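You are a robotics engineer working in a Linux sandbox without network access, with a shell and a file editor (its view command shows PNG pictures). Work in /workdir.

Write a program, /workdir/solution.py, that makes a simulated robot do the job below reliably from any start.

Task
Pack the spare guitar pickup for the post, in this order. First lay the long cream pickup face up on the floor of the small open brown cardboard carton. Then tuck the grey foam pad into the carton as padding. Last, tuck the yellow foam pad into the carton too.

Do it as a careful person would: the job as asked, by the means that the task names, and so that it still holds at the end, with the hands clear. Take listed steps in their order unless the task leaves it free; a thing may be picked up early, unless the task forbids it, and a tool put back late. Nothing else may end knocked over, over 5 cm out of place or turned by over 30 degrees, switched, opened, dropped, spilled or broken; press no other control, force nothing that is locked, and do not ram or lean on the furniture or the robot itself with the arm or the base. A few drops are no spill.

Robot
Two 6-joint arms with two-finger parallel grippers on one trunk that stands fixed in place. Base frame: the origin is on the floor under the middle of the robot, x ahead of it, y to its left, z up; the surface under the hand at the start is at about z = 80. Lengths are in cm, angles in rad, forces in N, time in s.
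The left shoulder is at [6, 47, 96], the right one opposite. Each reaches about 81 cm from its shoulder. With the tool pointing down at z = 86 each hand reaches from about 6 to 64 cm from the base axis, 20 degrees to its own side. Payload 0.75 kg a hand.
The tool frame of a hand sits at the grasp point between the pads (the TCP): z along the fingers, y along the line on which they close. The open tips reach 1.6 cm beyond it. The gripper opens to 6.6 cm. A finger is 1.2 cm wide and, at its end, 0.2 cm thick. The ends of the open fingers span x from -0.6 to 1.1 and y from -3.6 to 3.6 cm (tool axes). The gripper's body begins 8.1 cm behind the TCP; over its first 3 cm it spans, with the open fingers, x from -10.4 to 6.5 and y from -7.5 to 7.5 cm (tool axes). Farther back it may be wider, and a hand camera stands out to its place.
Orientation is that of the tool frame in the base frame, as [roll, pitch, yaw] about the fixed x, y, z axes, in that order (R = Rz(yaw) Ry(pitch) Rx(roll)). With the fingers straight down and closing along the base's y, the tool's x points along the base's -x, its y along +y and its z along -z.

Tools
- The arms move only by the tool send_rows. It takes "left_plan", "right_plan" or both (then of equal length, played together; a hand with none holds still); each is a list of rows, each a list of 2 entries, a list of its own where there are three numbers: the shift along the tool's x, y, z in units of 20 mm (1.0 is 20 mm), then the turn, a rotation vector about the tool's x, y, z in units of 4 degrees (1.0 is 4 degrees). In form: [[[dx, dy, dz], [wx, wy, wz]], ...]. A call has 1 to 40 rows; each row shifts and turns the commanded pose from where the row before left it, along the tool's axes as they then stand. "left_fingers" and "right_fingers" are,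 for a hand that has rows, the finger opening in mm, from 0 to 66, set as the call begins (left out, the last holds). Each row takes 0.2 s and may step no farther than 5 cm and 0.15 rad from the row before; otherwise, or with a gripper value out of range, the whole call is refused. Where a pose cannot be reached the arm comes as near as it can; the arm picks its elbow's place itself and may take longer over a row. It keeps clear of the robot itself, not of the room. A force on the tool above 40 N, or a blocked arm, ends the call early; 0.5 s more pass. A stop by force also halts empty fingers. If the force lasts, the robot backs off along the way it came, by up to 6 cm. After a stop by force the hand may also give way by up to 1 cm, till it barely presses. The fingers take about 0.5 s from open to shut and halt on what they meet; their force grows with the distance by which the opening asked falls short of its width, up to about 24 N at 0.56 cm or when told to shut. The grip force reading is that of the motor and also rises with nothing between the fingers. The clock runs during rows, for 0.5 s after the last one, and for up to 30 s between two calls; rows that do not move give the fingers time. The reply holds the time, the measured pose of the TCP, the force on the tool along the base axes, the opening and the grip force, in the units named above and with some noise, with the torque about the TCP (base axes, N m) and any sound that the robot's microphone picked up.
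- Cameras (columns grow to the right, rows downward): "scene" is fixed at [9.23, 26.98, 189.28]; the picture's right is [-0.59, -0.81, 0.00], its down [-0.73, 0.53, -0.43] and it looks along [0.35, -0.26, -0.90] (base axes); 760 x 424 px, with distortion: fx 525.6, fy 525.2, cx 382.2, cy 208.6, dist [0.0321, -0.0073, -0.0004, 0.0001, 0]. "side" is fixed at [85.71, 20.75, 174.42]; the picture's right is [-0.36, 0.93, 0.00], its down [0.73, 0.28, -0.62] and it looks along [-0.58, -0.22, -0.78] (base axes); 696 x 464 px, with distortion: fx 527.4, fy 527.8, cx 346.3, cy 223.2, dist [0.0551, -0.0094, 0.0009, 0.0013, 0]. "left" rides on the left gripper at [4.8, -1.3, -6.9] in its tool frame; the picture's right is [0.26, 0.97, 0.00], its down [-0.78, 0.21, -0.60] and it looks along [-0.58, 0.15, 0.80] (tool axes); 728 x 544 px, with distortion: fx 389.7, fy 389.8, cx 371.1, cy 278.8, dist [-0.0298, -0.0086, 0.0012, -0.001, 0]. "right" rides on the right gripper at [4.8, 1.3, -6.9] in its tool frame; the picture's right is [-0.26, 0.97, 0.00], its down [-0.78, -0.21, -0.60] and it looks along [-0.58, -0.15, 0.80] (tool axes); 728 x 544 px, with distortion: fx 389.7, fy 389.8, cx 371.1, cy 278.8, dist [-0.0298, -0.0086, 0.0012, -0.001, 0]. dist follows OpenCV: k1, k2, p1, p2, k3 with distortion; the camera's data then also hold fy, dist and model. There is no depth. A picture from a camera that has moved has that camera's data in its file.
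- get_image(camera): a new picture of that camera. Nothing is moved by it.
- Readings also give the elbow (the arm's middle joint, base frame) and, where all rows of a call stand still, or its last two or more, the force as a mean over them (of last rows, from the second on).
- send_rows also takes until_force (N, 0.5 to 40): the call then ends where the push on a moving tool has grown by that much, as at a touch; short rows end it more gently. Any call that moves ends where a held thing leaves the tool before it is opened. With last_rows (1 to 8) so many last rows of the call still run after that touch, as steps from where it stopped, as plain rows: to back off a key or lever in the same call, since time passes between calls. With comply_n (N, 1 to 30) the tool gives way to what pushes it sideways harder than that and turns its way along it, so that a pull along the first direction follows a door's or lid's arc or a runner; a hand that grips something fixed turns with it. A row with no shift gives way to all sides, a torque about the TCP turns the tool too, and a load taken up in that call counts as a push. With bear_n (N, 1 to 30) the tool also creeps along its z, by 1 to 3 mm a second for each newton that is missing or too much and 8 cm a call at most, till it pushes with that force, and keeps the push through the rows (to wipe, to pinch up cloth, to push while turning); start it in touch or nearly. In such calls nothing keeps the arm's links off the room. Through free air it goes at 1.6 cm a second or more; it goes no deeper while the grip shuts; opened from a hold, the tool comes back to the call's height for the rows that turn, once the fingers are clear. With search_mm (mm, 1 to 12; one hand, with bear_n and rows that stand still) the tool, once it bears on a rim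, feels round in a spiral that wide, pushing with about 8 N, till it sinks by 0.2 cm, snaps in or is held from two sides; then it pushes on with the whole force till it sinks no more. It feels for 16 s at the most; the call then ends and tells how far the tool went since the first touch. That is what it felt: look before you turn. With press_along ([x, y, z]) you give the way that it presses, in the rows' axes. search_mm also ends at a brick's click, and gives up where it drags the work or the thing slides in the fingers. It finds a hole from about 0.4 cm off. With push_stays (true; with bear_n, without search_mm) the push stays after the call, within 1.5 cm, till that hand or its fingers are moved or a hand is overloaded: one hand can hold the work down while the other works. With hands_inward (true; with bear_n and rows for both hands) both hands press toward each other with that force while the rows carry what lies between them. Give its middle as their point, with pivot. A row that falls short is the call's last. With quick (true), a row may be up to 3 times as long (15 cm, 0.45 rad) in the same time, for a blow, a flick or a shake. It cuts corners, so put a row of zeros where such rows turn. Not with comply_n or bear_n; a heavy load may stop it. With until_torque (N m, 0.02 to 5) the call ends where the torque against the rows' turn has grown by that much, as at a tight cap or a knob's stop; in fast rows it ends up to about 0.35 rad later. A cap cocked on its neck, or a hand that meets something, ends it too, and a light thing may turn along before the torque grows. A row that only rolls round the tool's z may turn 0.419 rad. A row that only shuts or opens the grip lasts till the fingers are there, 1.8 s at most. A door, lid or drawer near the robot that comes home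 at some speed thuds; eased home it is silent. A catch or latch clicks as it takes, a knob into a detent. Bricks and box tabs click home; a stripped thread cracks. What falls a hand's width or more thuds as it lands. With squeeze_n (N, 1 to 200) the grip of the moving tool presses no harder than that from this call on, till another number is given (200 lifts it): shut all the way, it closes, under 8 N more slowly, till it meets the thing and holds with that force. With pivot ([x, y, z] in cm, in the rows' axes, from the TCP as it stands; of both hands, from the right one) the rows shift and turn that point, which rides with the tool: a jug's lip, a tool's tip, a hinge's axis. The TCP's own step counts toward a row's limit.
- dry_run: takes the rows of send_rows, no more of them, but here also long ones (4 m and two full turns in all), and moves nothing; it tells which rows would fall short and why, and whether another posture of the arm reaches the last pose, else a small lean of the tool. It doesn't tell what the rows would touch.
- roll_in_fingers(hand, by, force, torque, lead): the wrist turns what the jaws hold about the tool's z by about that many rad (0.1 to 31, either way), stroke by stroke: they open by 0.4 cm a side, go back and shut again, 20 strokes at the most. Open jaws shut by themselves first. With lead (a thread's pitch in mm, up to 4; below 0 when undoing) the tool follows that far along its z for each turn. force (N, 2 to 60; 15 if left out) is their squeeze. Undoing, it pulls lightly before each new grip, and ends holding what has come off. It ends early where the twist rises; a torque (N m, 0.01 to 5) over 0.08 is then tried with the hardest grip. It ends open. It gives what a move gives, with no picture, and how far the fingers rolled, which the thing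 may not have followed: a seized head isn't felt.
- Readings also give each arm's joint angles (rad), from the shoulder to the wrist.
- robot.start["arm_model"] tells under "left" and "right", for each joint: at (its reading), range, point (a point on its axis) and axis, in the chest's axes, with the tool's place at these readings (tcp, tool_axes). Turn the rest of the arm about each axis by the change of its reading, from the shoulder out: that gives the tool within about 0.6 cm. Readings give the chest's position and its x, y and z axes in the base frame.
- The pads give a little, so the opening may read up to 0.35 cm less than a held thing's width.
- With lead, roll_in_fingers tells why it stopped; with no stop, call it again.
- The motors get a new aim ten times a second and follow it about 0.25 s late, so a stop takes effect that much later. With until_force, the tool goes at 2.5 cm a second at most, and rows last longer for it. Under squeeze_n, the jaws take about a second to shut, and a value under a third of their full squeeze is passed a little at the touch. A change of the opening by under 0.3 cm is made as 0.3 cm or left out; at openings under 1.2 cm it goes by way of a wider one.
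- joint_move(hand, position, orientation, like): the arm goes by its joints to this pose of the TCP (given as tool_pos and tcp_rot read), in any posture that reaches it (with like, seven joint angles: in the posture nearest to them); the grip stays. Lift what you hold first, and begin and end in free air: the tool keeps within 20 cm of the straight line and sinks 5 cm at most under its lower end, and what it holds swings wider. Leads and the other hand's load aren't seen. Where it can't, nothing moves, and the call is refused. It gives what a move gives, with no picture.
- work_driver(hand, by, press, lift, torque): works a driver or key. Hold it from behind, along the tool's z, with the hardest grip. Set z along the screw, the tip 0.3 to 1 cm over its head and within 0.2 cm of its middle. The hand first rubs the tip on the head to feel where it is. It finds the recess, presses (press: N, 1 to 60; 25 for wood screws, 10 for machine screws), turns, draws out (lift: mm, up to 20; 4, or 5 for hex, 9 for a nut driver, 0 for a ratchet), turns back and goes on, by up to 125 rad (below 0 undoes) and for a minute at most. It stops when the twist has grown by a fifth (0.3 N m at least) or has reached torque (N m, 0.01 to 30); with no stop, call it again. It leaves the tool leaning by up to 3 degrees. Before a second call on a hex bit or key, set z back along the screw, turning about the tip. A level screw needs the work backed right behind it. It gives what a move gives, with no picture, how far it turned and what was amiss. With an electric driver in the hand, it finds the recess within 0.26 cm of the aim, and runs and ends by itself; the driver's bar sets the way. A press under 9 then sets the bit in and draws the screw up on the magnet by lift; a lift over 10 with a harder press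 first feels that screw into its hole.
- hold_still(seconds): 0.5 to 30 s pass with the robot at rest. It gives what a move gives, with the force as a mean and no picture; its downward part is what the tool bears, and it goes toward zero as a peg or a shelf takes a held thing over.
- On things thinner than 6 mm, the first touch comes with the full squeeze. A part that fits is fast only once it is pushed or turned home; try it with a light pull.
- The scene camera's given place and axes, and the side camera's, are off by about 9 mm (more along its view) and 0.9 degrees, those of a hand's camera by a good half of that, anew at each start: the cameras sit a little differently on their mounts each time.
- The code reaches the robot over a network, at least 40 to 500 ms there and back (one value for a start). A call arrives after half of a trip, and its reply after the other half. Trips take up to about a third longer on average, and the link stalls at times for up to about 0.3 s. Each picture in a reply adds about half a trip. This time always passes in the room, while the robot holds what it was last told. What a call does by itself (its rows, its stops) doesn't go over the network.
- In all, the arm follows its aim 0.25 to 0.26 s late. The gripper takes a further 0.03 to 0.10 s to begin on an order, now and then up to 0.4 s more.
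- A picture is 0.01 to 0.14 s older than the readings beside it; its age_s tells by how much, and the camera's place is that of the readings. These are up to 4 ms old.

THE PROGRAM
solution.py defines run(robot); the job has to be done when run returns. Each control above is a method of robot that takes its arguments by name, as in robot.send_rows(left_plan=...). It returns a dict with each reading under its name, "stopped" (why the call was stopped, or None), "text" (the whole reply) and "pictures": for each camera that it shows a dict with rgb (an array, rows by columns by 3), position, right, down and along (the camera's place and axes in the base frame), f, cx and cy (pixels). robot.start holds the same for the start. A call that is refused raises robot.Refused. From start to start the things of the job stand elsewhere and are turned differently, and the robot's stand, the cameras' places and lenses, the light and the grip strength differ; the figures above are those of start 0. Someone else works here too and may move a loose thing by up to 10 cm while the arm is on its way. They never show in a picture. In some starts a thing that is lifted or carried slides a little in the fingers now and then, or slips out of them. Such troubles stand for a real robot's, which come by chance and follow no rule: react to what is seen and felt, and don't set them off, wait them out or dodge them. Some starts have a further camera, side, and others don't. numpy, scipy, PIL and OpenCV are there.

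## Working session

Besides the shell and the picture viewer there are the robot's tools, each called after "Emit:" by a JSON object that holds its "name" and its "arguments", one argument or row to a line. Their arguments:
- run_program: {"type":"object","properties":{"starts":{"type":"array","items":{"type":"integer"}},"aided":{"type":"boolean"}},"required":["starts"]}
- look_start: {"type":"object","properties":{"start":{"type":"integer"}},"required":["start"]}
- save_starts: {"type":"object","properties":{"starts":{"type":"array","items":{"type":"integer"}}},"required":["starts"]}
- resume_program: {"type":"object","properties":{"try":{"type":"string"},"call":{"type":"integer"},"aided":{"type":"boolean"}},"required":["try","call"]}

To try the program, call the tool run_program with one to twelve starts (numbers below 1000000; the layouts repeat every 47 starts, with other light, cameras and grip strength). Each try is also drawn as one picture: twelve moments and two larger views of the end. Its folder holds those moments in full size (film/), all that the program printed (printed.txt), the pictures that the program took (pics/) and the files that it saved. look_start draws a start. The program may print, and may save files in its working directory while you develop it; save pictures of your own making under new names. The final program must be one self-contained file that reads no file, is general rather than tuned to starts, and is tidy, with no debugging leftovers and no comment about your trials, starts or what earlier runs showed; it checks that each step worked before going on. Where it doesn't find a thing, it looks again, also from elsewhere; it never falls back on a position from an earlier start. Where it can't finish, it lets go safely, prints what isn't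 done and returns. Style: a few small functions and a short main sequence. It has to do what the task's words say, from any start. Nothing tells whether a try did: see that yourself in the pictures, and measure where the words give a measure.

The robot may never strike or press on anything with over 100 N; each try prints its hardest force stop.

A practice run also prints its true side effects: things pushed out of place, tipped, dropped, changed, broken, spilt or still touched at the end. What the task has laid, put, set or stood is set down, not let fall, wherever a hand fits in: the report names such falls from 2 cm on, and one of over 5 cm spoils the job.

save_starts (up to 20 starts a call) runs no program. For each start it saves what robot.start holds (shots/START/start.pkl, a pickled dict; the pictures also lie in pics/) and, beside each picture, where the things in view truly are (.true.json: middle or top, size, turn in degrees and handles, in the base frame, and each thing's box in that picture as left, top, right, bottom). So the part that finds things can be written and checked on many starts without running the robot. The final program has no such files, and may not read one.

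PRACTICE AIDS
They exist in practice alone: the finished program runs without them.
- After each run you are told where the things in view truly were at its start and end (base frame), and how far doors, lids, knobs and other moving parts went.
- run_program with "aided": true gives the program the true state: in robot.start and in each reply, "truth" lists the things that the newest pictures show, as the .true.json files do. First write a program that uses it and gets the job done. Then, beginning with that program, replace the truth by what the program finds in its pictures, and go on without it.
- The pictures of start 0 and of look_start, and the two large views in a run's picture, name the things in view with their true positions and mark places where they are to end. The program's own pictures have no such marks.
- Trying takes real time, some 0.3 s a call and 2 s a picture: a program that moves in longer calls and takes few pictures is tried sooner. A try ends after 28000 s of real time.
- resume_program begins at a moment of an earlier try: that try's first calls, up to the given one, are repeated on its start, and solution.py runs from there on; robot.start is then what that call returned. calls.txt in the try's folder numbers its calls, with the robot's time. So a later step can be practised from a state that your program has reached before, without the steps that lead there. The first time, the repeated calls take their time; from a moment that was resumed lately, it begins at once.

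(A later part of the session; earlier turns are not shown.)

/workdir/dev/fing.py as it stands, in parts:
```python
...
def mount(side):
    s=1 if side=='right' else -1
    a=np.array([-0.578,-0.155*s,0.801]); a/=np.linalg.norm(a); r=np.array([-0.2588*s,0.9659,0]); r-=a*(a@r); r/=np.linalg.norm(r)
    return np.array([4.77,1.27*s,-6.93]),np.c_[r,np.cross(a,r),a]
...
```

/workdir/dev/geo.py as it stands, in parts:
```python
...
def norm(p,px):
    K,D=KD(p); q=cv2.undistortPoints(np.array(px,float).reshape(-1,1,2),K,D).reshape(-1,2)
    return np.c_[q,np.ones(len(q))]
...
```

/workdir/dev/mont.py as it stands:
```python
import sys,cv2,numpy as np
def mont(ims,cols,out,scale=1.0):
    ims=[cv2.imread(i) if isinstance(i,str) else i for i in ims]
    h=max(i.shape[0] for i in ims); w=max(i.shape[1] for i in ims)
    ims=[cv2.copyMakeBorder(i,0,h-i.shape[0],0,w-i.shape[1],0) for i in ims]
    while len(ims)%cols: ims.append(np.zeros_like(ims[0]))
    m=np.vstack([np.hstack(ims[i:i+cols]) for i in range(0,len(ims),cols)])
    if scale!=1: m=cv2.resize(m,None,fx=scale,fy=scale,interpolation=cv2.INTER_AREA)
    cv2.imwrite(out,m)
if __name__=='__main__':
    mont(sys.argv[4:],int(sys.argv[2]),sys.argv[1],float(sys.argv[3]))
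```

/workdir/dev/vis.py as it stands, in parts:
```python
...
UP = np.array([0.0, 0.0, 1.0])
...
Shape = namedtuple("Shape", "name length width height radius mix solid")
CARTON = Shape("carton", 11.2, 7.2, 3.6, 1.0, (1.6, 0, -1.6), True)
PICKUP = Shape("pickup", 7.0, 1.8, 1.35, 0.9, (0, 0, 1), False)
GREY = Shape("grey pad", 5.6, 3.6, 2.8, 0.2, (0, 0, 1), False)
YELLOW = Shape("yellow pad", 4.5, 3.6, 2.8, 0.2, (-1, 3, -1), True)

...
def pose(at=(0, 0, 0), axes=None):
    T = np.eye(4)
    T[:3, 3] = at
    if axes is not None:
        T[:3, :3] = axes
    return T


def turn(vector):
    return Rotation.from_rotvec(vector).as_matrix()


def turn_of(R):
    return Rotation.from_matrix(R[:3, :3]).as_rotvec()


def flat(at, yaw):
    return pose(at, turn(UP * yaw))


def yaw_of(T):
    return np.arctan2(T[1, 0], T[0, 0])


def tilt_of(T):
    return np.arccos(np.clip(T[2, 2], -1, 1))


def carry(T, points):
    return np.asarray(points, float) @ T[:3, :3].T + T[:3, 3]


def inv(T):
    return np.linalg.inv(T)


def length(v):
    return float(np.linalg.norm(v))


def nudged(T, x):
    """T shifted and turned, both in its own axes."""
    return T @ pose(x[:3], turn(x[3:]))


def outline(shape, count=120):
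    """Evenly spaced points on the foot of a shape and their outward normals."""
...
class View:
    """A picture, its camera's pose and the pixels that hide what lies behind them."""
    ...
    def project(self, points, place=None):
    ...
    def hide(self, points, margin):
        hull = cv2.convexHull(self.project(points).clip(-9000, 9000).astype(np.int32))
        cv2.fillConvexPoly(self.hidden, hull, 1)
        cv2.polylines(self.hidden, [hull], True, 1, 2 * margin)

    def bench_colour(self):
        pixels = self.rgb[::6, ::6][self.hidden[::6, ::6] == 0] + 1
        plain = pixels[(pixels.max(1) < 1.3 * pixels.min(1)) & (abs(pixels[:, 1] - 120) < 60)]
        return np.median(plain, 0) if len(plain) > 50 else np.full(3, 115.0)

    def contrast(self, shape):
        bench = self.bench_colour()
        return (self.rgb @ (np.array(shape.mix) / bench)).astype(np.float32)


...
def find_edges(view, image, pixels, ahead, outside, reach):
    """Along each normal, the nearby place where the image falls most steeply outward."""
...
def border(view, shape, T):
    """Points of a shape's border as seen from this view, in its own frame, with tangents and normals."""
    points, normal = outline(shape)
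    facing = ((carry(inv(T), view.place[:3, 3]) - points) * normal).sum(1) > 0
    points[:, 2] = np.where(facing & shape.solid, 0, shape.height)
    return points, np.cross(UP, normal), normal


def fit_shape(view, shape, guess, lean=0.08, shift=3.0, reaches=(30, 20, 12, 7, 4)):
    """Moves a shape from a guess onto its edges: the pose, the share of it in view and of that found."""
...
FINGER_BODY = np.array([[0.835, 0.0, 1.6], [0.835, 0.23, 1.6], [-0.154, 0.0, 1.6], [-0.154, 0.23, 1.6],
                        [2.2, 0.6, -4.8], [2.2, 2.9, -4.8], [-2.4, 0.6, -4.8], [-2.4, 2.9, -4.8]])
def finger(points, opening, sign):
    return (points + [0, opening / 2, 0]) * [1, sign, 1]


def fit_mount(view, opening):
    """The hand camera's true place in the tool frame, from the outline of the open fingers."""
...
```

View /tmp/a.png

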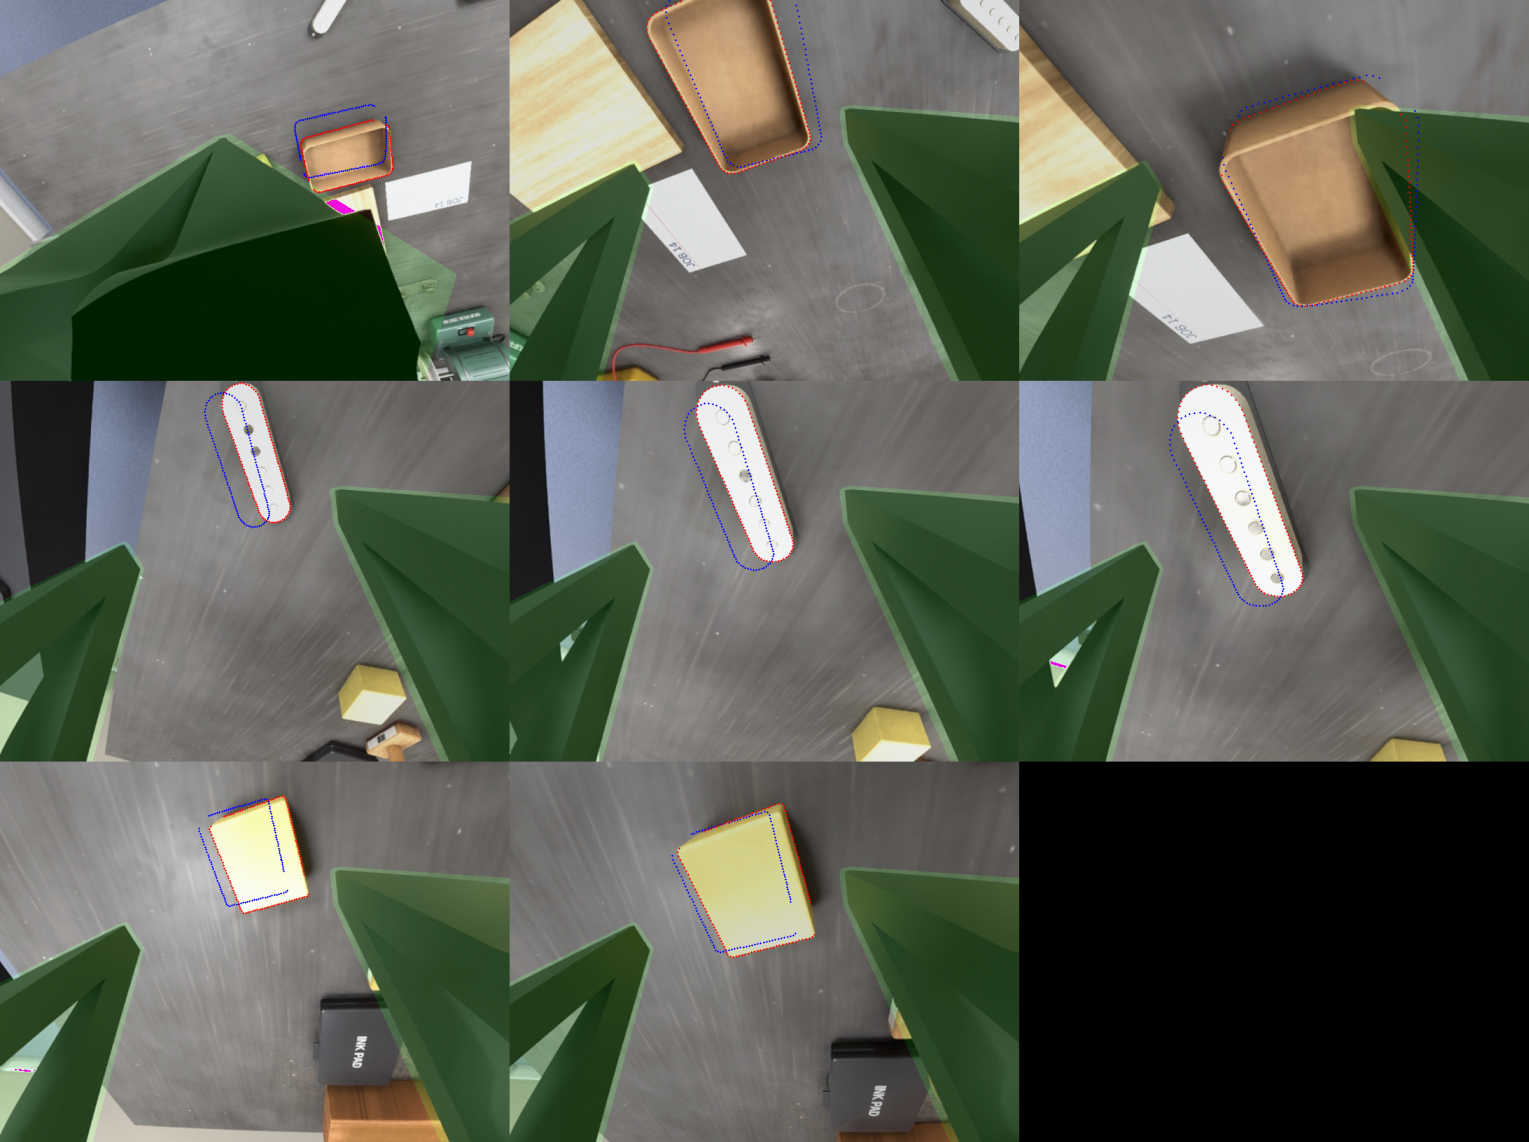

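```bash
cd /workdir/dev; cat > kin.py <<'E'


# ---------------------------------------------------------------- arms

DOWN = np.diag([-1.0, 1.0, -1.0])
JOINTS = [0, 1, 3, 4, 5, 6]


class Chain:
    """Forward and inverse kinematics of one arm."""

    def __init__(self, start, side):
        model = start["arm_model"][side]
        chest = pose(start["chest position"], np.array(start["chest axes"]).T)
        self.at, self.range, points, axes = (np.array(model[k])[JOINTS] for k in ("at", "range", "point", "axis"))
        self.points, self.axes = carry(chest, points), axes @ chest[:3, :3].T
        self.axes /= np.linalg.norm(self.axes, axis=1)[:, None]
        self.tool = chest @ pose(model["tcp"], Rotation.from_matrix(np.array(model["tool_axes"]).T).as_matrix())
        self.shoulder = self.points[1]

    def forward(self, q):
        T, points, axes = np.eye(4), [], []
        for point, axis, R in zip(self.points, self.axes, turn(self.axes * (q - self.at)[:, None])):
            points.append(carry(T, point))
            axes.append(T[:3, :3] @ axis)
            T = T @ pose(point - R @ point, R)
        T = T @ self.tool
        return T, np.c_[np.cross(axes, T[:3, 3] - points), axes].T

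    def inverse(self, goal, q):
        for _ in range(40):
            T, J = self.forward(q)
            miss = np.r_[goal[:3, 3] - T[:3, 3], turn_of(goal[:3, :3] @ T[:3, :3].T)]
            if length(miss * [1, 1, 1, 20, 20, 20]) < 0.002:
                break
            step = np.linalg.solve(J.T @ J + 1e-3 * np.eye(6), J.T @ miss)
            q = q + step / max(1.0, abs(step).max() / 0.3)
        return q
E
cat > xlib.py <<'E'
import pickle
np.set_printoptions(precision=2, suppress=True, linewidth=180)
LOG=[]
def nominal(side):
    s=1 if side=='right' else -1
    a=np.array([-0.578,-0.155*s,0.801]); a/=np.linalg.norm(a); r=np.array([-0.2588*s,0.9659,0]); r-=a*(a@r); r/=np.linalg.norm(r)
    return pose([4.77,1.27*s,-6.93],np.c_[r,np.cross(a,r),a])
class Arm:
    def __init__(s,robot,side):
        s.robot,s.side=robot,side; s.chain=Chain(robot.start,side); s.read(robot.start); s.cmd=s.T.copy(); s.E=np.eye(3)
        s.mount,q=fit_mount(View(robot.start['pictures'][side],nominal(side)),s.open); print('mount',s.mount[:3,3],q)
    def read(s,r):
        s.r=r; s.T=pose(r[s.side+'_tool_pos'],Rotation.from_euler('xyz',r[s.side+'_tcp_rot']).as_matrix()); s.q=np.array(r[s.side+'_joint angles'])[JOINTS]; s.open=r[s.side+'_opening']
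    def send(s,G,f=None,step=2.,still=0,tag='',**kw):
        rv=turn_of(inv(s.cmd)@G); d=G[:3,3]-s.cmd[:3,3]
        n=int(max(1,np.ceil(length(d)/step),np.ceil(length(rv)/.12)))
        rows=[[list((s.cmd[:3,:3]@turn(rv*i/n)).T@d/n/2),list(np.degrees(rv)/n/4)] for i in range(n)]+[[[0,0,0],[0,0,0]]]*still
        if f is not None: kw[s.side+'_fingers']=f
        q0=s.q
        for i in range(0,len(rows),40): r=s.robot.send_rows(**{s.side+'_plan':rows[i:i+40]},**kw)
        s.cmd=G.copy(); s.read(r); qc=s.chain.inverse(G,s.chain.inverse(s.T,s.q)); qm=s.chain.inverse(s.T,s.q)
        LOG.append(('move',dict(tag=tag,side=s.side,q0=q0,q=s.q,qm=qm,qc=qc,cmd=G,T=s.T,t=r['clock'],F=r[s.side+'_ft_force'])))
        print(tag,r['clock'],G[:3,3],'err',s.T[:3,3]-G[:3,3],'dq',((s.q-q0)*1000).round(),'lag',((qc-qm)*1000).round(),'F',r[s.side+'_ft_force'],'o',s.open,r[s.side+'_gripper_force'],r['stopped'] or '')
        return r
    def true(s): return pose(s.T[:3,3],s.E@s.T[:3,:3])
    def go(s,G,n=1,**kw):
        G=pose(G[:3,3],s.E.T@G[:3,:3]); s.send(G,**kw)
        for i in range(n-1):
            s.send(pose(s.cmd[:3,3]+G[:3,3]-s.T[:3,3],G[:3,:3]@s.T[:3,:3].T@s.cmd[:3,:3]),tag='  fix')
    def look(s,tag):
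        r=s.robot.get_image(camera=s.side); p=r['pictures'][s.side]; s.truth={t['name']:t for t in r.get('truth',[])}
        LOG.append(('pic',dict(tag=tag,side=s.side,pic=p,T=s.T,q=s.q,mount=s.mount,open=s.open,truth=s.truth)))
        v=View(p,s.true()@s.mount)
        for g in (1,-1): v.hide(carry(s.true(),finger(FINGER_BODY,s.open,g)),4)
        return v
    def see(s,shape,G,tag,level=False):
        v=s.look(tag); T,seen,found=fit_shape(v,shape,G,reaches=(60,40,30,20,12,7,4))
        if level:
            n=T[:3,2]; C=turn(np.cross(n,UP)); h=s.T[:3,3]; s.E=C@s.E; T=pose(h+C@(T[:3,3]-h),C@T[:3,:3])
        print('   see',tag,T[:3,3],np.degrees([yaw_of(T),tilt_of(T)]),round(seen,2),round(found,2),'E',np.degrees(turn_of(s.E)))
        return T
def tpose(t):
    if 'corners' in t:
        c=np.array(t['corners']); a=c[1]-c[0]+c[2]-c[3]; b=c[2]-c[1]+c[3]-c[0]
        if length(a)<length(b): a=b
        y=np.arctan2(a[1],a[0])
    else: y=np.radians(t['yaw'])
    return flat([*t['centre'][:2],80],(y+np.pi/2)%np.pi-np.pi/2)
NM={CARTON.name:'open screw carton',PICKUP.name:'cream spare pickup',GREY.name:'grey foam cleaning pad',YELLOW.name:'yellow foam wax applicator'}
def above(T,x,y,z,yaw=0): return T@pose([x,y,z],turn(UP*yaw)@DOWN)
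def save(): pickle.dump(LOG,open('log.pkl','wb'))
E
cat > e2.py <<'E'
def run(robot):
    a=Arm(robot,'right'); tr={t['name']:t for t in robot.start['truth']}
    P=lambda sh:tpose(tr[NM[sh.name]])
    def look(tag):
        a.look(tag); tr.update(a.truth)
    try:
        for sh in (CARTON,GREY,YELLOW,PICKUP):
            for x,y,z,yaw in [(2,0,18,0),(4,2,13,0),(-3,-2,13,0),(1,0,9,0),(0,1,13,0.8),(0,-1,13,-0.8),(1,0,7,0)]:
                a.go(above(P(sh),x,y,z,yaw),tag=sh.name); look(sh.name)
            if sh is CARTON: a.see(sh,P(sh),'level',True)
            else:
                T=flat(a.see(sh,P(sh),'pre')[:3,3],yaw_of(P(sh))); T[2,3]=80
                h=2.2 if sh is PICKUP else 2.8
                a.go(above(T,0.3,0,5),n=2); T=a.see(sh,T,'pre'); T=flat([*T[:2,3],80],yaw_of(T))
                a.go(above(T,0.3,0,h),n=2); a.see(sh,T,'at')
                for f in ((30,22,18,15,0) if sh is PICKUP else (44,40,37,34,31,28,24)):
                    a.send(a.cmd,f=f,still=2,tag='close %d'%f)
                    if f in (15,34,24): look('closed%d'%f)
                a.go(above(T,0.3,0,h+6),tag='lift'); look('lifted'); print(tr[NM[sh.name]]); robot.get_image(camera='side')
                a.go(above(T,0.3,0,h),tag='down'); a.send(a.cmd,f=66,still=2)
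            a.go(above(P(sh),0,0,16))
    finally: save()
E
cat vis.py kin.py xlib.py e2.py > ../solution.py
```

```text
(no output)
```

Emit:
{"name": "run_program", "arguments": {
  "starts": [19],
  "aided": true
}}

```text
start 19: the program ran to its end; ended at 156 s after 121 calls; force stops 0; side effects: none; picture: runs/004_start19/film.png
truly, at the start (base frame, cm): cream spare pickup middle [35.2, -37.0, 80.7], turned -40.0 degrees; screw box top [41.9, -22.2, 80.4], turned -13.0 degrees; grey foam cleaning pad middle [29.4, -7.6, 81.4]; open screw carton middle [41.9, -22.2, 81.8], turned -13.0 degrees; yellow foam wax applicator middle [29.4, -46.2, 81.4]; first tuning peg middle [59.8, 28.5, 83.3], turned to 0.0 degrees (shut 0.0, open 360.0); cork-faced neck rest middle [65.0, 40.0, 81.8], turned -90.0 degrees; second tuning peg middle [59.8, 25.1, 83.3], turned to 0.0 degrees (shut 0.0, open 360.0); nine volt battery middle [31.5, -15.2, 80.8], turned -90.0 degrees; third tuning peg middle [59.8, 21.7, 83.3], turned to 0.0 degrees (shut 0.0, open 360.0); rubber stamp middle [55.0, -56.0, 83.9], turned -90.0 degrees; fifth tuning peg middle [70.2, 25.1, 83.3], turned to -0.0 degrees (shut 0.0, open 360.0); white index card middle [58.0, -24.0, 80.0], turned -90.0 degrees; maple finish sample middle [62.0, -38.0, 80.6], turned -86.0 degrees; sixth tuning peg middle [70.2, 21.7, 83.3], turned to -0.0 degrees (shut 0.0, open 360.0)
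truly, at the end (base frame, cm): cream spare pickup middle [36.0, -36.6, 80.7], turned -40.0 degrees; screw box top [41.9, -22.2, 80.4], turned -13.0 degrees; grey foam cleaning pad middle [29.9, -7.2, 81.4]; open screw carton middle [41.9, -22.2, 81.8], turned -13.0 degrees; yellow foam wax applicator middle [30.1, -45.7, 81.4]; nine volt battery middle [31.5, -15.2, 80.8], turned -90.0 degrees; rubber stamp middle [55.0, -56.0, 83.9], turned -90.0 degrees; white index card middle [58.0, -24.0, 80.0], turned -90.0 degrees; maple finish sample middle [62.0, -38.0, 80.6], turned -86.0 degrees; first tuning peg middle [59.8, 28.5, 83.3], turned to 0.0 degrees (shut 0.0, open 360.0); cork-faced neck rest middle [65.0, 40.0, 81.8], turned -90.0 degrees; second tuning peg middle [59.8, 25.1, 83.3], turned to 0.0 degrees (shut 0.0, open 360.0); ink pad lid middle [53.5, -66.5, 81.4], turned to -0.0 degrees (shut 0.0, open 115.0); black ink pad middle [53.7, -66.5, 80.6], turned -90.0 degrees; third tuning peg middle [59.8, 21.7, 83.3], turned to 0.0 degrees (shut 0.0, open 360.0); fifth tuning peg middle [70.2, 25.1, 83.3], turned to -0.0 degrees (shut 0.0, open 360.0)
truly, parts that move: first tuning peg turns from 0 (shut) to 360 (open) degrees: 0 at the start, 0 to 0 on the way, 0 at the end; second tuning peg turns from 0 (shut) to 360 (open) degrees: 0 at the start, 0 to 0 on the way, 0 at the end; third tuning peg turns from 0 (shut) to 360 (open) degrees: 0 at the start, 0 to 0 on the way, 0 at the end; fifth tuning peg turns from 0 (shut) to 360 (open) degrees: -0 at the start, -0 to -0 on the way, -0 at the end; sixth tuning peg turns from 0 (shut) to 360 (open) degrees: -0 at the start, -0 to -0 on the way, -0 at the end; control plate tone knob turns from 0 (shut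) to 300 (open) degrees: 0 at the start, 0 to 0 on the way, 0 at the end; control plate volume knob turns from 0 (shut) to 300 (open) degrees: 0 at the start, 0 to 0 on the way, 0 at the end; first string post turns from 0 (shut) to 360 (open) degrees: 0 at the start, 0 to 0 on the way, 0 at the end
4  87.  ] err [0.47 0.39 1.  ] dq [ -11.  120.   50.    3. -197. -803.] lag [-3. 21. 14. -9. -7.  3.] F [2.8, 2.1, 6.2] o 6.6 0.0 
   see pre [ 35.06 -36.86  80.59] [-45.01   4.01] 1.0 1.0 E [-0.98 -1.33  0.  ]
 135.5 [ 35.29 -37.06  85.  ] err [0.65 0.32 1.12] dq [ 18.  28.  40.   6. -76.   7.] lag [  3.  27.  13. -12.  -3.  16.] F [4.2, 0.1, 6.6] o 6.6 0.1 
  fix 136.5 [ 34.63 -37.37  83.88] err [0.73 0.39 1.07] dq [ 3. 30. 11. -7. -5. 18.] lag [  3.  25.  14. -16.  -2.  16.] F [2.1, -1.0, 7.0] o 6.6 0.0 
   see pre [ 35.05 -36.91  80.52] [-44.83   2.72] 1.0 0.93 E [-0.98 -1.33  0.  ]
 138.1 [ 35.26 -37.12  82.2 ] err [0.73 0.49 1.05] dq [  2.  45.  12.   5. -89.  64.] lag [ -5.  22.  18.  -7. -10.  11.] F [2.6, 1.2, 5.8] o 6.6 0.0 
  fix 139.1 [ 34.53 -37.62  81.15] err [0.75 0.71 1.02] dq [  0.  23.  19.   0. -15.  14.] lag [ -9.  23.  16. -13.  -5.   9.] F [2.7, 1.3, 5.8] o 6.6 0.0 
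   see at [ 35.15 -36.98  80.39] [-44.76   0.03] 1.0 0.99 E [-0.98 -1.33  0.  ]
close 30 141.2 [ 34.53 -37.62  81.15] err [0.65 0.58 0.91] dq [-3.  0.  6.  0. -2. -2.] lag [ -6.  22.  12. -13.  -2.   9.] F [1.0, 0.4, 4.7] o 3.0 0.0 
close 22 143.0 [ 34.53 -37.62  81.15] err [0.61 0.56 0.88] dq [0. 0. 0. 0. 0. 0.] lag [ -6.  22.  11. -12.  -2.   9.] F [-1.7, -0.1, 6.1] o 2.18 0.0 
close 18 144.3 [ 34.53 -37.62  81.15] err [0.59 0.53 0.87] dq [0. 2. 0. 0. 0. 0.] lag [ -5.  22.  10. -12.  -1.   9.] F [-2.7, 1.3, 4.9] o 1.78 0.5 
close 15 145.7 [ 34.53 -37.62  81.15] err [0.55 0.52 0.86] dq [0. 0. 0. 0. 2. 0.] lag [ -4.  22.  10. -14.  -3.  11.] F [-7.2, -1.3, 2.0] o 1.72 15.7 
close 0 147.8 [ 34.53 -37.62  81.15] err [0.54 0.51 0.86] dq [0. 0. 0. 0. 1. 0.] lag [ -5.  22.  11. -13.  -5.  10.] F [-6.8, -1.8, 3.8] o 1.68 33.4 
lift 149.4 [ 35.26 -37.12  88.2 ] err [-0.05  0.15 -0.41] dq [   1. -135.  -72.   -5.  211.    7.] lag [ -2. -14.   1.  -6.   4.   0.] F [-0.2, -1.5, -11.1] o 1.68 33.0 
{'name': 'cream spare pickup', 'centre': [35.3, -37.0, 86.6], 'size': [8.4, 2.1, 1.5], 'yaw': -41.0, 'tilt': 1, 'foot_top_z': [85.8, 87.3]}
down 151.7 [ 35.26 -37.12  82.2 ] err [0.73 0.36 1.06] dq [   0.  109.   52.    1. -199.   -5.] lag [-2. 24. 15. -3. -7. -2.] F [2.4, 0.8, 5.6] o 1.68 32.8 
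 153.4 [ 35.26 -37.12  82.2 ] err [0.67 0.33 0.98] dq [ 0.  1.  0.  2. -3. -7.] lag [-2. 23. 13. -4. -5.  5.] F [-1.1, -0.3, 4.6] o 6.6 0.1 
 155.6 [ 35.3 -37.   96. ] err [-0.14  0.09 -0.5 ] dq [   0. -237. -192.   -5.  473.  -45.] lag [  2.  -9.  -8. -10.   7.   4.] F [0.2, 0.1, -9.1] o 6.6 0.1
```

```bash
cd /workdir/dev; grep -E "close|corners|see (at|level)" ../runs/004_start19/printed.txt | sed -E 's/dq.*F \[/F [/' | cut -c1-260; cat > t2.py <<'E'
exec(open('vis.py').read()+open('kin.py').read()+open('xlib.py').read())
from mont import mont
L=pickle.load(open('../runs/004_start19/log.pkl','rb'))
pics=[d for k,d in L if k=='pic']
def view(d):
    v=View(d['pic'],d['T']@d['mount'])
    for g in (1,-1): v.hide(carry(d['T'],finger(FINGER_BODY,d['open'],g)),4)
    return v
for sh in (CARTON,GREY._replace(length=6,width=4),YELLOW._replace(length=4.9,width=4),PICKUP):
    print(sh)
    for d in pics:
        if d['tag']!=sh.name: continue
        G=tpose(d['truth'][NM[sh.name]]); T,seen,found=fit_shape(view(d),sh,G,reaches=(60,40,30,20,12,7,4))
        H=G@inv(T)@d['T']; print('   ',d['T'][:3,3],'obj',T[:3,3]-G[:3,3],'hand err',H[:3,3]-d['T'][:3,3],np.degrees(turn_of(H[:3,:3]@d['T'][:3,:3].T)),round(seen,2),round(found,2))
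mont([d['pic']['rgb'][...,::-1] for d in pics if d['tag'] in('closed34','closed24','lifted','closed15')],3,'/tmp/a.png',0.7)
E
python3 t2.py
```

```text
   see level [ 41.88 -22.23  80.24] [-17.18   0.  ] 0.72 1.0 E [-0.98 -1.33  0.  ]
   see at [28.88 -8.02 80.65] [22.51  2.25] 1.0 0.83 E [-0.98 -1.33  0.  ]
close 44 48.0 [28.97 -8.17 82.35] err [0.21 0.06 0.14] F [-3.4, -5.1, 3.7] o 4.39 0.1 
close 40 49.4 [28.97 -8.17 82.35] err [0.22 0.04 0.12] F [-1.1, -2.8, 2.8] o 3.99 0.5 
close 37 51.0 [28.97 -8.17 82.35] err [0.22 0.02 0.1 ] F [-1.9, -3.1, 3.2] o 3.46 1.5 
close 34 57.2 [28.97 -8.17 82.35] err [ 0.18 -0.03  0.04] F [-0.6, -2.7, 2.8] o 3.46 1.5 
close 31 59.5 [28.97 -8.17 82.35] err [0.18 0.01 0.02] F [-1.7, -2.4, 1.9] o 2.97 3.0 
close 28 61.0 [28.97 -8.17 82.35] err [ 0.14 -0.01  0.02] F [-1.8, -2.9, 0.5] o 2.77 4.0 stopped in row 2 (right hand): the held thing left the tool; the commanded pose is now the measured one
close 24 62.1 [28.97 -8.17 82.35] err [0.22 0.06 0.  ] F [1.4, 0.9, 0.8] o 2.38 5.2 stopped in row 1 (right hand): the held thing left the tool; the commanded pose is now the measured one
{'name': 'grey foam cleaning pad', 'centre': [29.4, -7.9, 86.2], 'corners': [[32.7, -8.3, 85.8], [31.1, -5.0, 86.6], [26.2, -7.6, 85.9], [27.8, -10.7, 86.0]], 'top_z': 87.7}
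   see at [ 28.99 -46.35  80.62] [38.83  1.63] 0.94 1.0 E [-0.98 -1.33  0.  ]
close 44 98.0 [ 28.69 -46.44  82.25] err [0.55 0.46 0.41] F [2.4, 1.2, 7.7] o 4.39 0.0 
close 40 99.4 [ 28.69 -46.44  82.25] err [0.52 0.47 0.4 ] F [2.4, 1.8, 5.5] o 3.99 0.0 
close 37 101.0 [ 28.69 -46.44  82.25] err [0.48 0.46 0.37] F [2.4, 1.7, 5.3] o 3.7 0.7 
close 34 102.6 [ 28.69 -46.44  82.25] err [0.43 0.46 0.35] F [-0.3, 0.3, 5.0] o 3.23 2.3 
close 31 104.4 [ 28.69 -46.44  82.25] err [0.42 0.45 0.33] F [-2.5, 1.1, 4.6] o 3.0 2.3 
close 28 105.7 [ 28.69 -46.44  82.25] err [0.42 0.44 0.33] F [1.2, -0.1, -1.4] o 2.61 3.5 stopped in row 2 (right hand): the held thing left the tool; the commanded pose is now the measured one
close 24 106.7 [ 28.69 -46.44  82.25] err [0.42 0.44 0.33] F [0.0, 0.6, -1.2] o 2.24 4.0 stopped in row 1 (right hand): the held thing left the tool; the commanded pose is now the measured one
{'name': 'yellow foam wax applicator', 'centre': [29.2, -45.9, 87.1], 'corners': [[32.0, -45.8, 86.5], [29.5, -43.1, 86.5], [26.4, -46.3, 86.3], [28.7, -48.7, 86.3]], 'top_z': 88.5}
   see at [ 35.15 -36.98  80.39] [-44.76   0.03] 1.0 0.99 E [-0.98 -1.33  0.  ]
close 30 141.2 [ 34.53 -37.62  81.15] err [0.65 0.58 0.91] F [1.0, 0.4, 4.7] o 3.0 0.0 
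close 22 143.0 [ 34.53 -37.62  81.15] err [0.61 0.56 0.88] F [-1.7, -0.1, 6.1] o 2.18 0.0 
close 18 144.3 [ 34.53 -37.62  81.15] err [0.59 0.53 0.87] F [-2.7, 1.3, 4.9] o 1.78 0.5 
close 15 145.7 [ 34.53 -37.62  81.15] err [0.55 0.52 0.86] F [-7.2, -1.3, 2.0] o 1.72 15.7 
close 0 147.8 [ 34.53 -37.62  81.15] err [0.54 0.51 0.86] F [-6.8, -1.8, 3.8] o 1.68 33.4 
Shape(name='carton', length=11.2, width=7.2, height=3.6, radius=1.0, mix=(1.6, 0, -1.6), solid=True)
    [ 43.68 -22.98  98.07] obj [-0.65  0.38  0.29] hand err [ 0.22  0.04 -0.21] [-0.94 -1.58  3.45] 0.64 1.0
    [ 46.02 -21.46  93.07] obj [-0.56  0.39  0.3 ] hand err [ 0.14  0.08 -0.17] [-0.8  -1.72  3.76] 0.57 1.0
    [ 38.78 -23.53  92.02] obj [-0.24 -0.14  0.04] hand err [-0.19  0.15 -0.15] [-1.08 -2.47  3.98] 0.87 1.0
    [ 42.51 -22.57  89.08] obj [-0.44  0.05  0.2 ] hand err [ 0.19  0.14 -0.17] [-0.8  -1.79  3.99] 0.74 1.0
    [ 41.98 -21.44  91.18] obj [-0.5  -0.03  0.11] hand err [ 0.06  0.25 -0.11] [-1.02 -1.94  3.93] 0.84 1.0
    [ 41.78 -23.11  91.74] obj [-0.26  0.14  0.11] hand err [ 0.1   0.09 -0.09] [-1.11 -1.12  3.72] 0.78 1.0
    [ 43.01 -22.35  87.41] obj [-0.21  0.1   0.27] hand err [ 0.02  0.11 -0.23] [-0.96 -1.61  4.22] 0.72 1.0
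Shape(name='grey pad', length=6, width=4, height=2.8, radius=0.2, mix=(0, 0, 1), solid=False)
    [31.26 -6.89 97.86] obj [-0.7  -0.11 -0.07] hand err [0.34 0.29 0.11] [-0.13 -0.97  3.48] 0.78 1.0
    [32.09 -4.33 92.79] obj [-0.7  -0.21 -0.03] hand err [0.17 0.53 0.07] [-0.62 -1.45  3.29] 0.63 1.0
    [ 27.9  -10.77  91.73] obj [-0.13 -0.3  -0.12] hand err [-0.02  0.31  0.11] [-0.49 -1.62  3.66] 1.0 1.0
    [30.23 -7.45 88.91] obj [-0.35 -0.31  0.02] hand err [0.06 0.4  0.01] [-0.17 -1.69  3.69] 1.0 1.0
    [28.97 -7.27 91.12] obj [-0.34 -0.4  -0.14] hand err [0.04 0.35 0.14] [ 0.18 -1.25  3.75] 1.0 1.0
    [29.81 -8.44 91.52] obj [-0.34 -0.14 -0.05] hand err [0.1  0.27 0.07] [-0.45 -1.36  3.45] 1.0 1.0
    [30.67 -7.15 87.46] obj [-0.27 -0.23 -0.02] hand err [0.01 0.35 0.06] [-0.19 -1.6   3.93] 1.0 1.0
Shape(name='yellow pad', length=4.9, width=4, height=2.8, radius=0.2, mix=(-1, 3, -1), solid=True)
    [ 31.03 -44.55  97.87] obj [-0.51  0.68  0.21] hand err [-0.16 -0.51 -0.15] [-0.15 -1.94  4.14] 1.0 1.0
    [ 31.11 -41.91  93.67] obj [-0.66  0.44  0.16] hand err [ 0.06 -0.21 -0.13] [-0.27 -1.24  4.49] 0.61 1.0
    [ 28.84 -49.49  92.86] obj [0.04 0.44 0.15] hand err [-0.08 -0.28 -0.11] [-0.91 -1.37  4.23] 1.0 1.0
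    [ 30.44 -45.38  89.58] obj [-0.34  0.3   0.18] hand err [-0.1  -0.23 -0.13] [ 0.16 -2.42  4.67] 1.0 1.0
    [ 28.44 -45.36  92.51] obj [-0.37  0.25  0.05] hand err [-0.23 -0.26 -0.1 ] [-0.28 -2.54  4.5 ] 1.0 1.0
    [ 29.78 -46.69  93.03] obj [-0.28  0.57  0.22] hand err [ 0.25 -0.51 -0.21] [-0.08 -0.47  4.12] 1.0 1.0
    [ 30.48 -45.24  87.54] obj [-0.3   0.21  0.13] hand err [-0.12 -0.14 -0.07] [ 0.27 -2.68  5.02] 1.0 1.0
Shape(name='pickup', length=7.0, width=1.8, height=1.35, radius=0.9, mix=(0, 0, 1), solid=False)
    [ 36.64 -38.3   98.49] obj [-0.46  0.77  1.04] hand err [ 0.52 -0.53 -1.02] [-0.36 -0.26  4.04] 0.84 1.0
    [ 39.45 -37.82  93.66] obj [-0.29  0.76  0.81] hand err [ 0.4  -0.45 -0.81] [-0.01  0.04  3.83] 0.69 0.98
    [ 31.96 -36.57  93.1 ] obj [-0.53  0.23  0.55] hand err [ 0.74 -0.77 -0.51] [1.53 0.92 4.49] 1.0 0.97
    [ 35.75 -37.38  89.72] obj [-0.38  0.33  0.58] hand err [-0.09 -0.26 -0.54] [-0.15 -3.23  4.62] 1.0 1.0
    [ 35.72 -36.23  92.54] obj [-0.66  0.4   0.89] hand err [-0.15  0.74 -0.93] [-5.3  -3.65  4.18] 1.0 1.0
    [ 34.93 -37.36  93.04] obj [-0.21  0.4   0.49] hand err [-0.14 -0.49 -0.5 ] [ 0.34 -1.87  4.16] 1.0 1.0
    [ 36.44 -37.25  88.  ] obj [-0.35  0.31  0.78] hand err [-0.38 -0.21 -0.65] [ 0.1  -6.07  5.08] 1.0 1.0
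```

View /tmp/a.png

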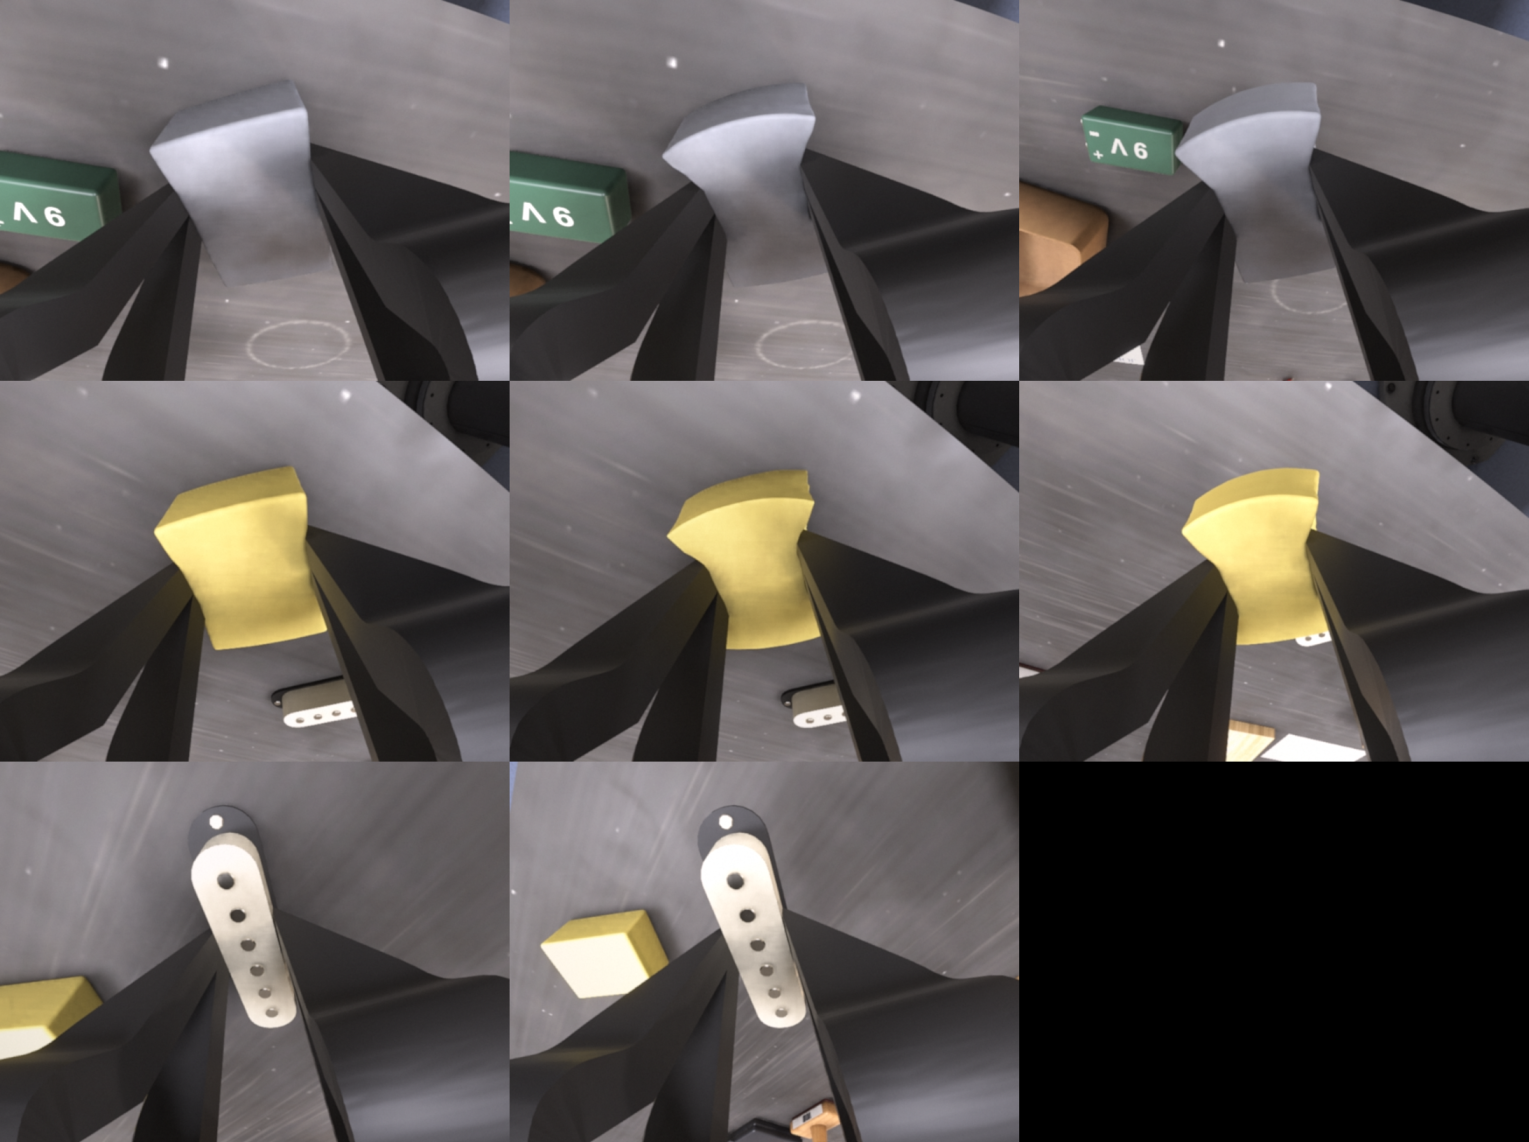

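```bash
cd /workdir/dev; cat > t3.py <<'E'
exec(open('t2.py').read().split("for sh in")[0])
M=[d for k,d in L if k=='move' and d['t']>0]
im=np.full((560,1500,3),255,np.uint8)
for j in range(6):
    ox,oy=250+500*(j%3),140+280*(j//3)
    cv2.line(im,(ox-240,oy),(ox+240,oy),(0,0,0));cv2.line(im,(ox,oy-135),(ox,oy+135),(0,0,0))
    for k in (-20,-10,10,20): cv2.line(im,(ox-240,oy-k*4),(ox+240,oy-k*4),(220,220,220))
    for k in (-100,-10,10,100): x=int(ox+40*np.arcsinh(k/3)); cv2.line(im,(x,oy-135),(x,oy+135),(220,220,220))
    for i,d in enumerate(M):
        if 'close 2' in d['tag']: continue
        dq=(d['q']-d['q0'])[j]*1000; lag=(d['qc']-d['qm'])[j]*1000
        cv2.circle(im,(int(ox+40*np.arcsinh(dq/3)),int(oy-lag*4)),3,(int(255*i/len(M)),0,int(255-255*i/len(M))),-1)
cv2.imwrite('/tmp/a.png',im)
print(np.array([(d['qm']-d['q'])*1000 for d in M])[::6].round())
# dimension fits, with the hand error taken as constant per thing
for sh in (CARTON,GREY._replace(length=6,width=4),YELLOW._replace(length=5,width=4),PICKUP):
  for it in range(2):
    obs=[]
    for d in pics:
        if d['tag'] not in (sh.name,'pre','at'): continue
        G=tpose(d['truth'][NM[sh.name]]) if NM[sh.name] in d['truth'] else None
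        if G is None or length(G[:2,3]-d['T'][:2,3])>6: continue
        v=view(d); T,seen,found=fit_shape(v,sh,G,reaches=(60,40,30,20,12,7,4))
        pts,tg,nr=border(v,sh,T); e,ac,seen,fall=find_edges(v,v.contrast(sh),*[v.project(carry(T,p)) for p in (pts,pts+.01*tg,pts+.01*nr)],4)
        obs.append((v,d,G,T,e,ac,seen&(fall>.1),pts[:,2]>0))
    def F(x):
        s=sh._replace(length=x[0],width=x[1],radius=min(x[2],x[1]/2-1e-4),height=x[3]); r=[[(x[3]-sh.height)/.02]]
        for i,(v,d,G,T,e,ac,ok,top) in enumerate(obs):
            p=outline(s)[0]; p[:,2]=top*x[3]; Tn=nudged(T,x[10+6*i:16+6*i]); r.append(((v.project(carry(Tn,p))-e)*ac).sum(1)[ok])
            H=G@inv(Tn)@d['T']; r+=[(H[:3,3]-d['T'][:3,3]-x[4:7])/.06,(turn_of(H[:3,:3]@d['T'][:3,:3].T)-x[7:10])/.005]
        return np.concatenate(r)
    x=least_squares(F,np.r_[sh.length,sh.width,sh.radius-.01,sh.height,np.zeros(6+6*len(obs))],loss='soft_l1',max_nfev=25).x
    sh=sh._replace(length=x[0],width=x[1],radius=min(x[2],x[1]/2-1e-4))
  print(sh.name,len(obs),x[:4],x[4:7],np.degrees(x[7:10]),np.abs(F(x)).mean())
E
python3 t3.py
```

```text
[[-1. -0.  1.  0. -2.  0.]
 [-0. -1.  2. -1. -3.  1.]
 [ 1.  0. -1. -1.  2.  2.]
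 [-1. -1.  0.  1.  0. -2.]
 [ 1. -1.  2. -0. -0.  0.]
 [-3.  0. -1.  2.  0. -2.]
 [-1. -2. -1. -1. -1.  2.]
 [-2. -1. -1.  1.  1. -0.]
 [-0. -0.  1. -0. -0. -1.]
 [-1. -1.  1.  1. -1. -3.]
 [-1. -0.  1. -0. -2. -2.]
 [-2. -1.  1.  1. -2. -1.]]
carton 7 [11.18  7.23  1.01  3.59] [ 0.06  0.12 -0.12] [-0.86 -1.71  3.91] 0.14105755491730307
grey pad 10 [5.96 3.95 0.18 2.8 ] [ 0.02  0.33 -0.08] [-0.05 -2.01  3.71] 0.15209746564672422
yellow pad 10 [4.98 3.98 0.22 2.49] [ 0.07 -0.01 -0.48] [-1.48 -1.15  4.47] 0.37304967980131415
pickup 10 [7.11 1.86 0.9  1.35] [ 0.15 -0.03 -0.24] [-1.07 -0.9   4.57] 0.30751514354212867
```

View /tmp/a.png

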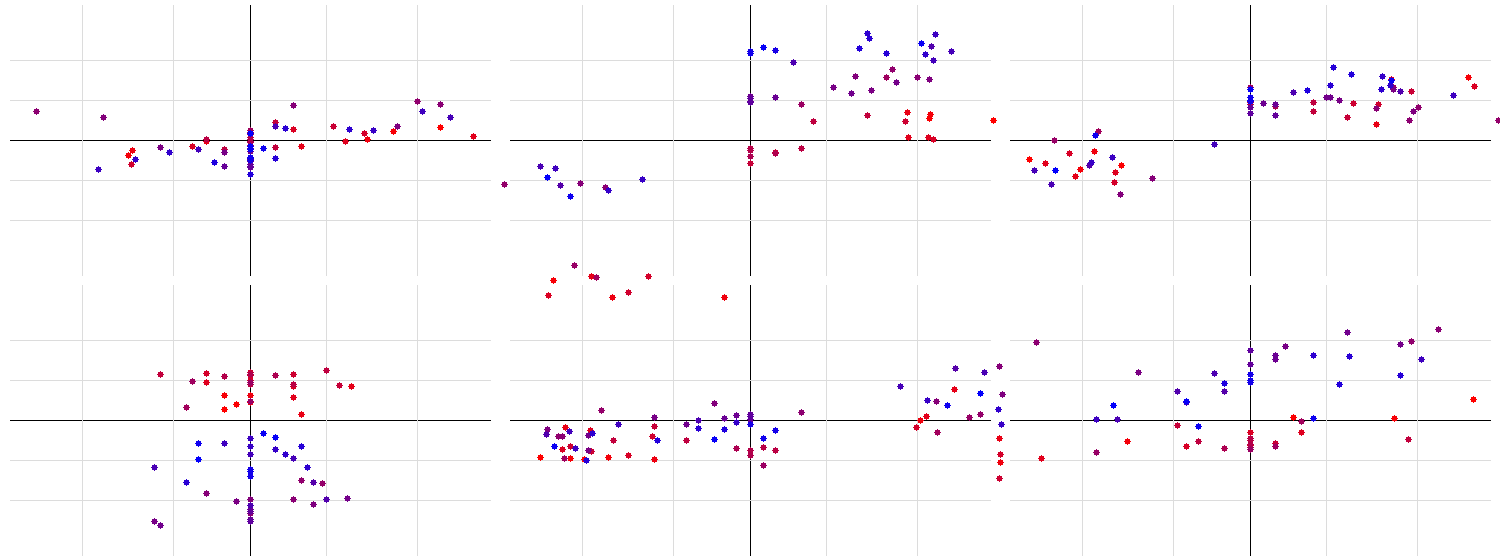

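```bash
cd /workdir/dev; python3 - <<'E'
s=open('vis.py').read()
s=s.replace("""        bench = self.bench_colour()
        return (self.rgb @ (np.array(shape.mix) / bench)).astype(np.float32)""","""        return np.log(self.rgb + 12) @ np.float32(shape.mix)""")
s=s.replace("(1.6, 0, -1.6), True","(1.5, 0, -1.5), True").replace("(-1, 3, -1)","(-1, 2.5, -1)").replace("5.6, 3.6, 2.8","6.0, 4.0, 2.8").replace("4.5, 3.6, 2.8","5.0, 4.0, 2.8")
open('vis.py','w').write(s)
s=open('t3.py').read()
s=s[:s.index("M=[")]+s[s.index("# dimension"):]
s=s.replace("    def F(x):","""    if it==1 and sh.name in('yellow pad','pickup'):
        for v,d,G,T,e,ac,ok,top in obs[2:10:2]:
            im=cv2.resize(d['pic']['rgb'][...,::-1],None,fx=1,fy=1).copy()
            for u in e[ok]: cv2.circle(im,(int(round(u[0])),int(round(u[1]))),1,(0,0,255),-1)
            c=e.mean(0); IM.append(cv2.getRectSubPix(im,(370,370),(float(c[0]),float(c[1]))))
    def F(x):""").replace("# dimension","IM=[]\n# dimension")+"mont(IM,4,'/tmp/a.png')\n"
open('t3.py','w').write(s)
E
python3 t3.py
```

```text
carton 7 [11.27  7.39  1.09  3.6 ] [0.11 0.09 0.06] [-0.49 -1.    3.91] 0.31895264064824863
grey pad 10 [6.01 4.01 0.21 2.8 ] [ 0.    0.32 -0.02] [-0.12 -1.93  3.75] 0.3211033326139193
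yellow pad 10 [5.05 4.07 0.22 2.76] [ 0.05 -0.04 -0.02] [-1.45 -0.86  4.62] 0.17485096648628426
pickup 10 [7.17 1.92 0.97 1.35] [ 0.05 -0.31 -0.19] [ 0.79 -1.66  4.65] 0.5374883127949643
```

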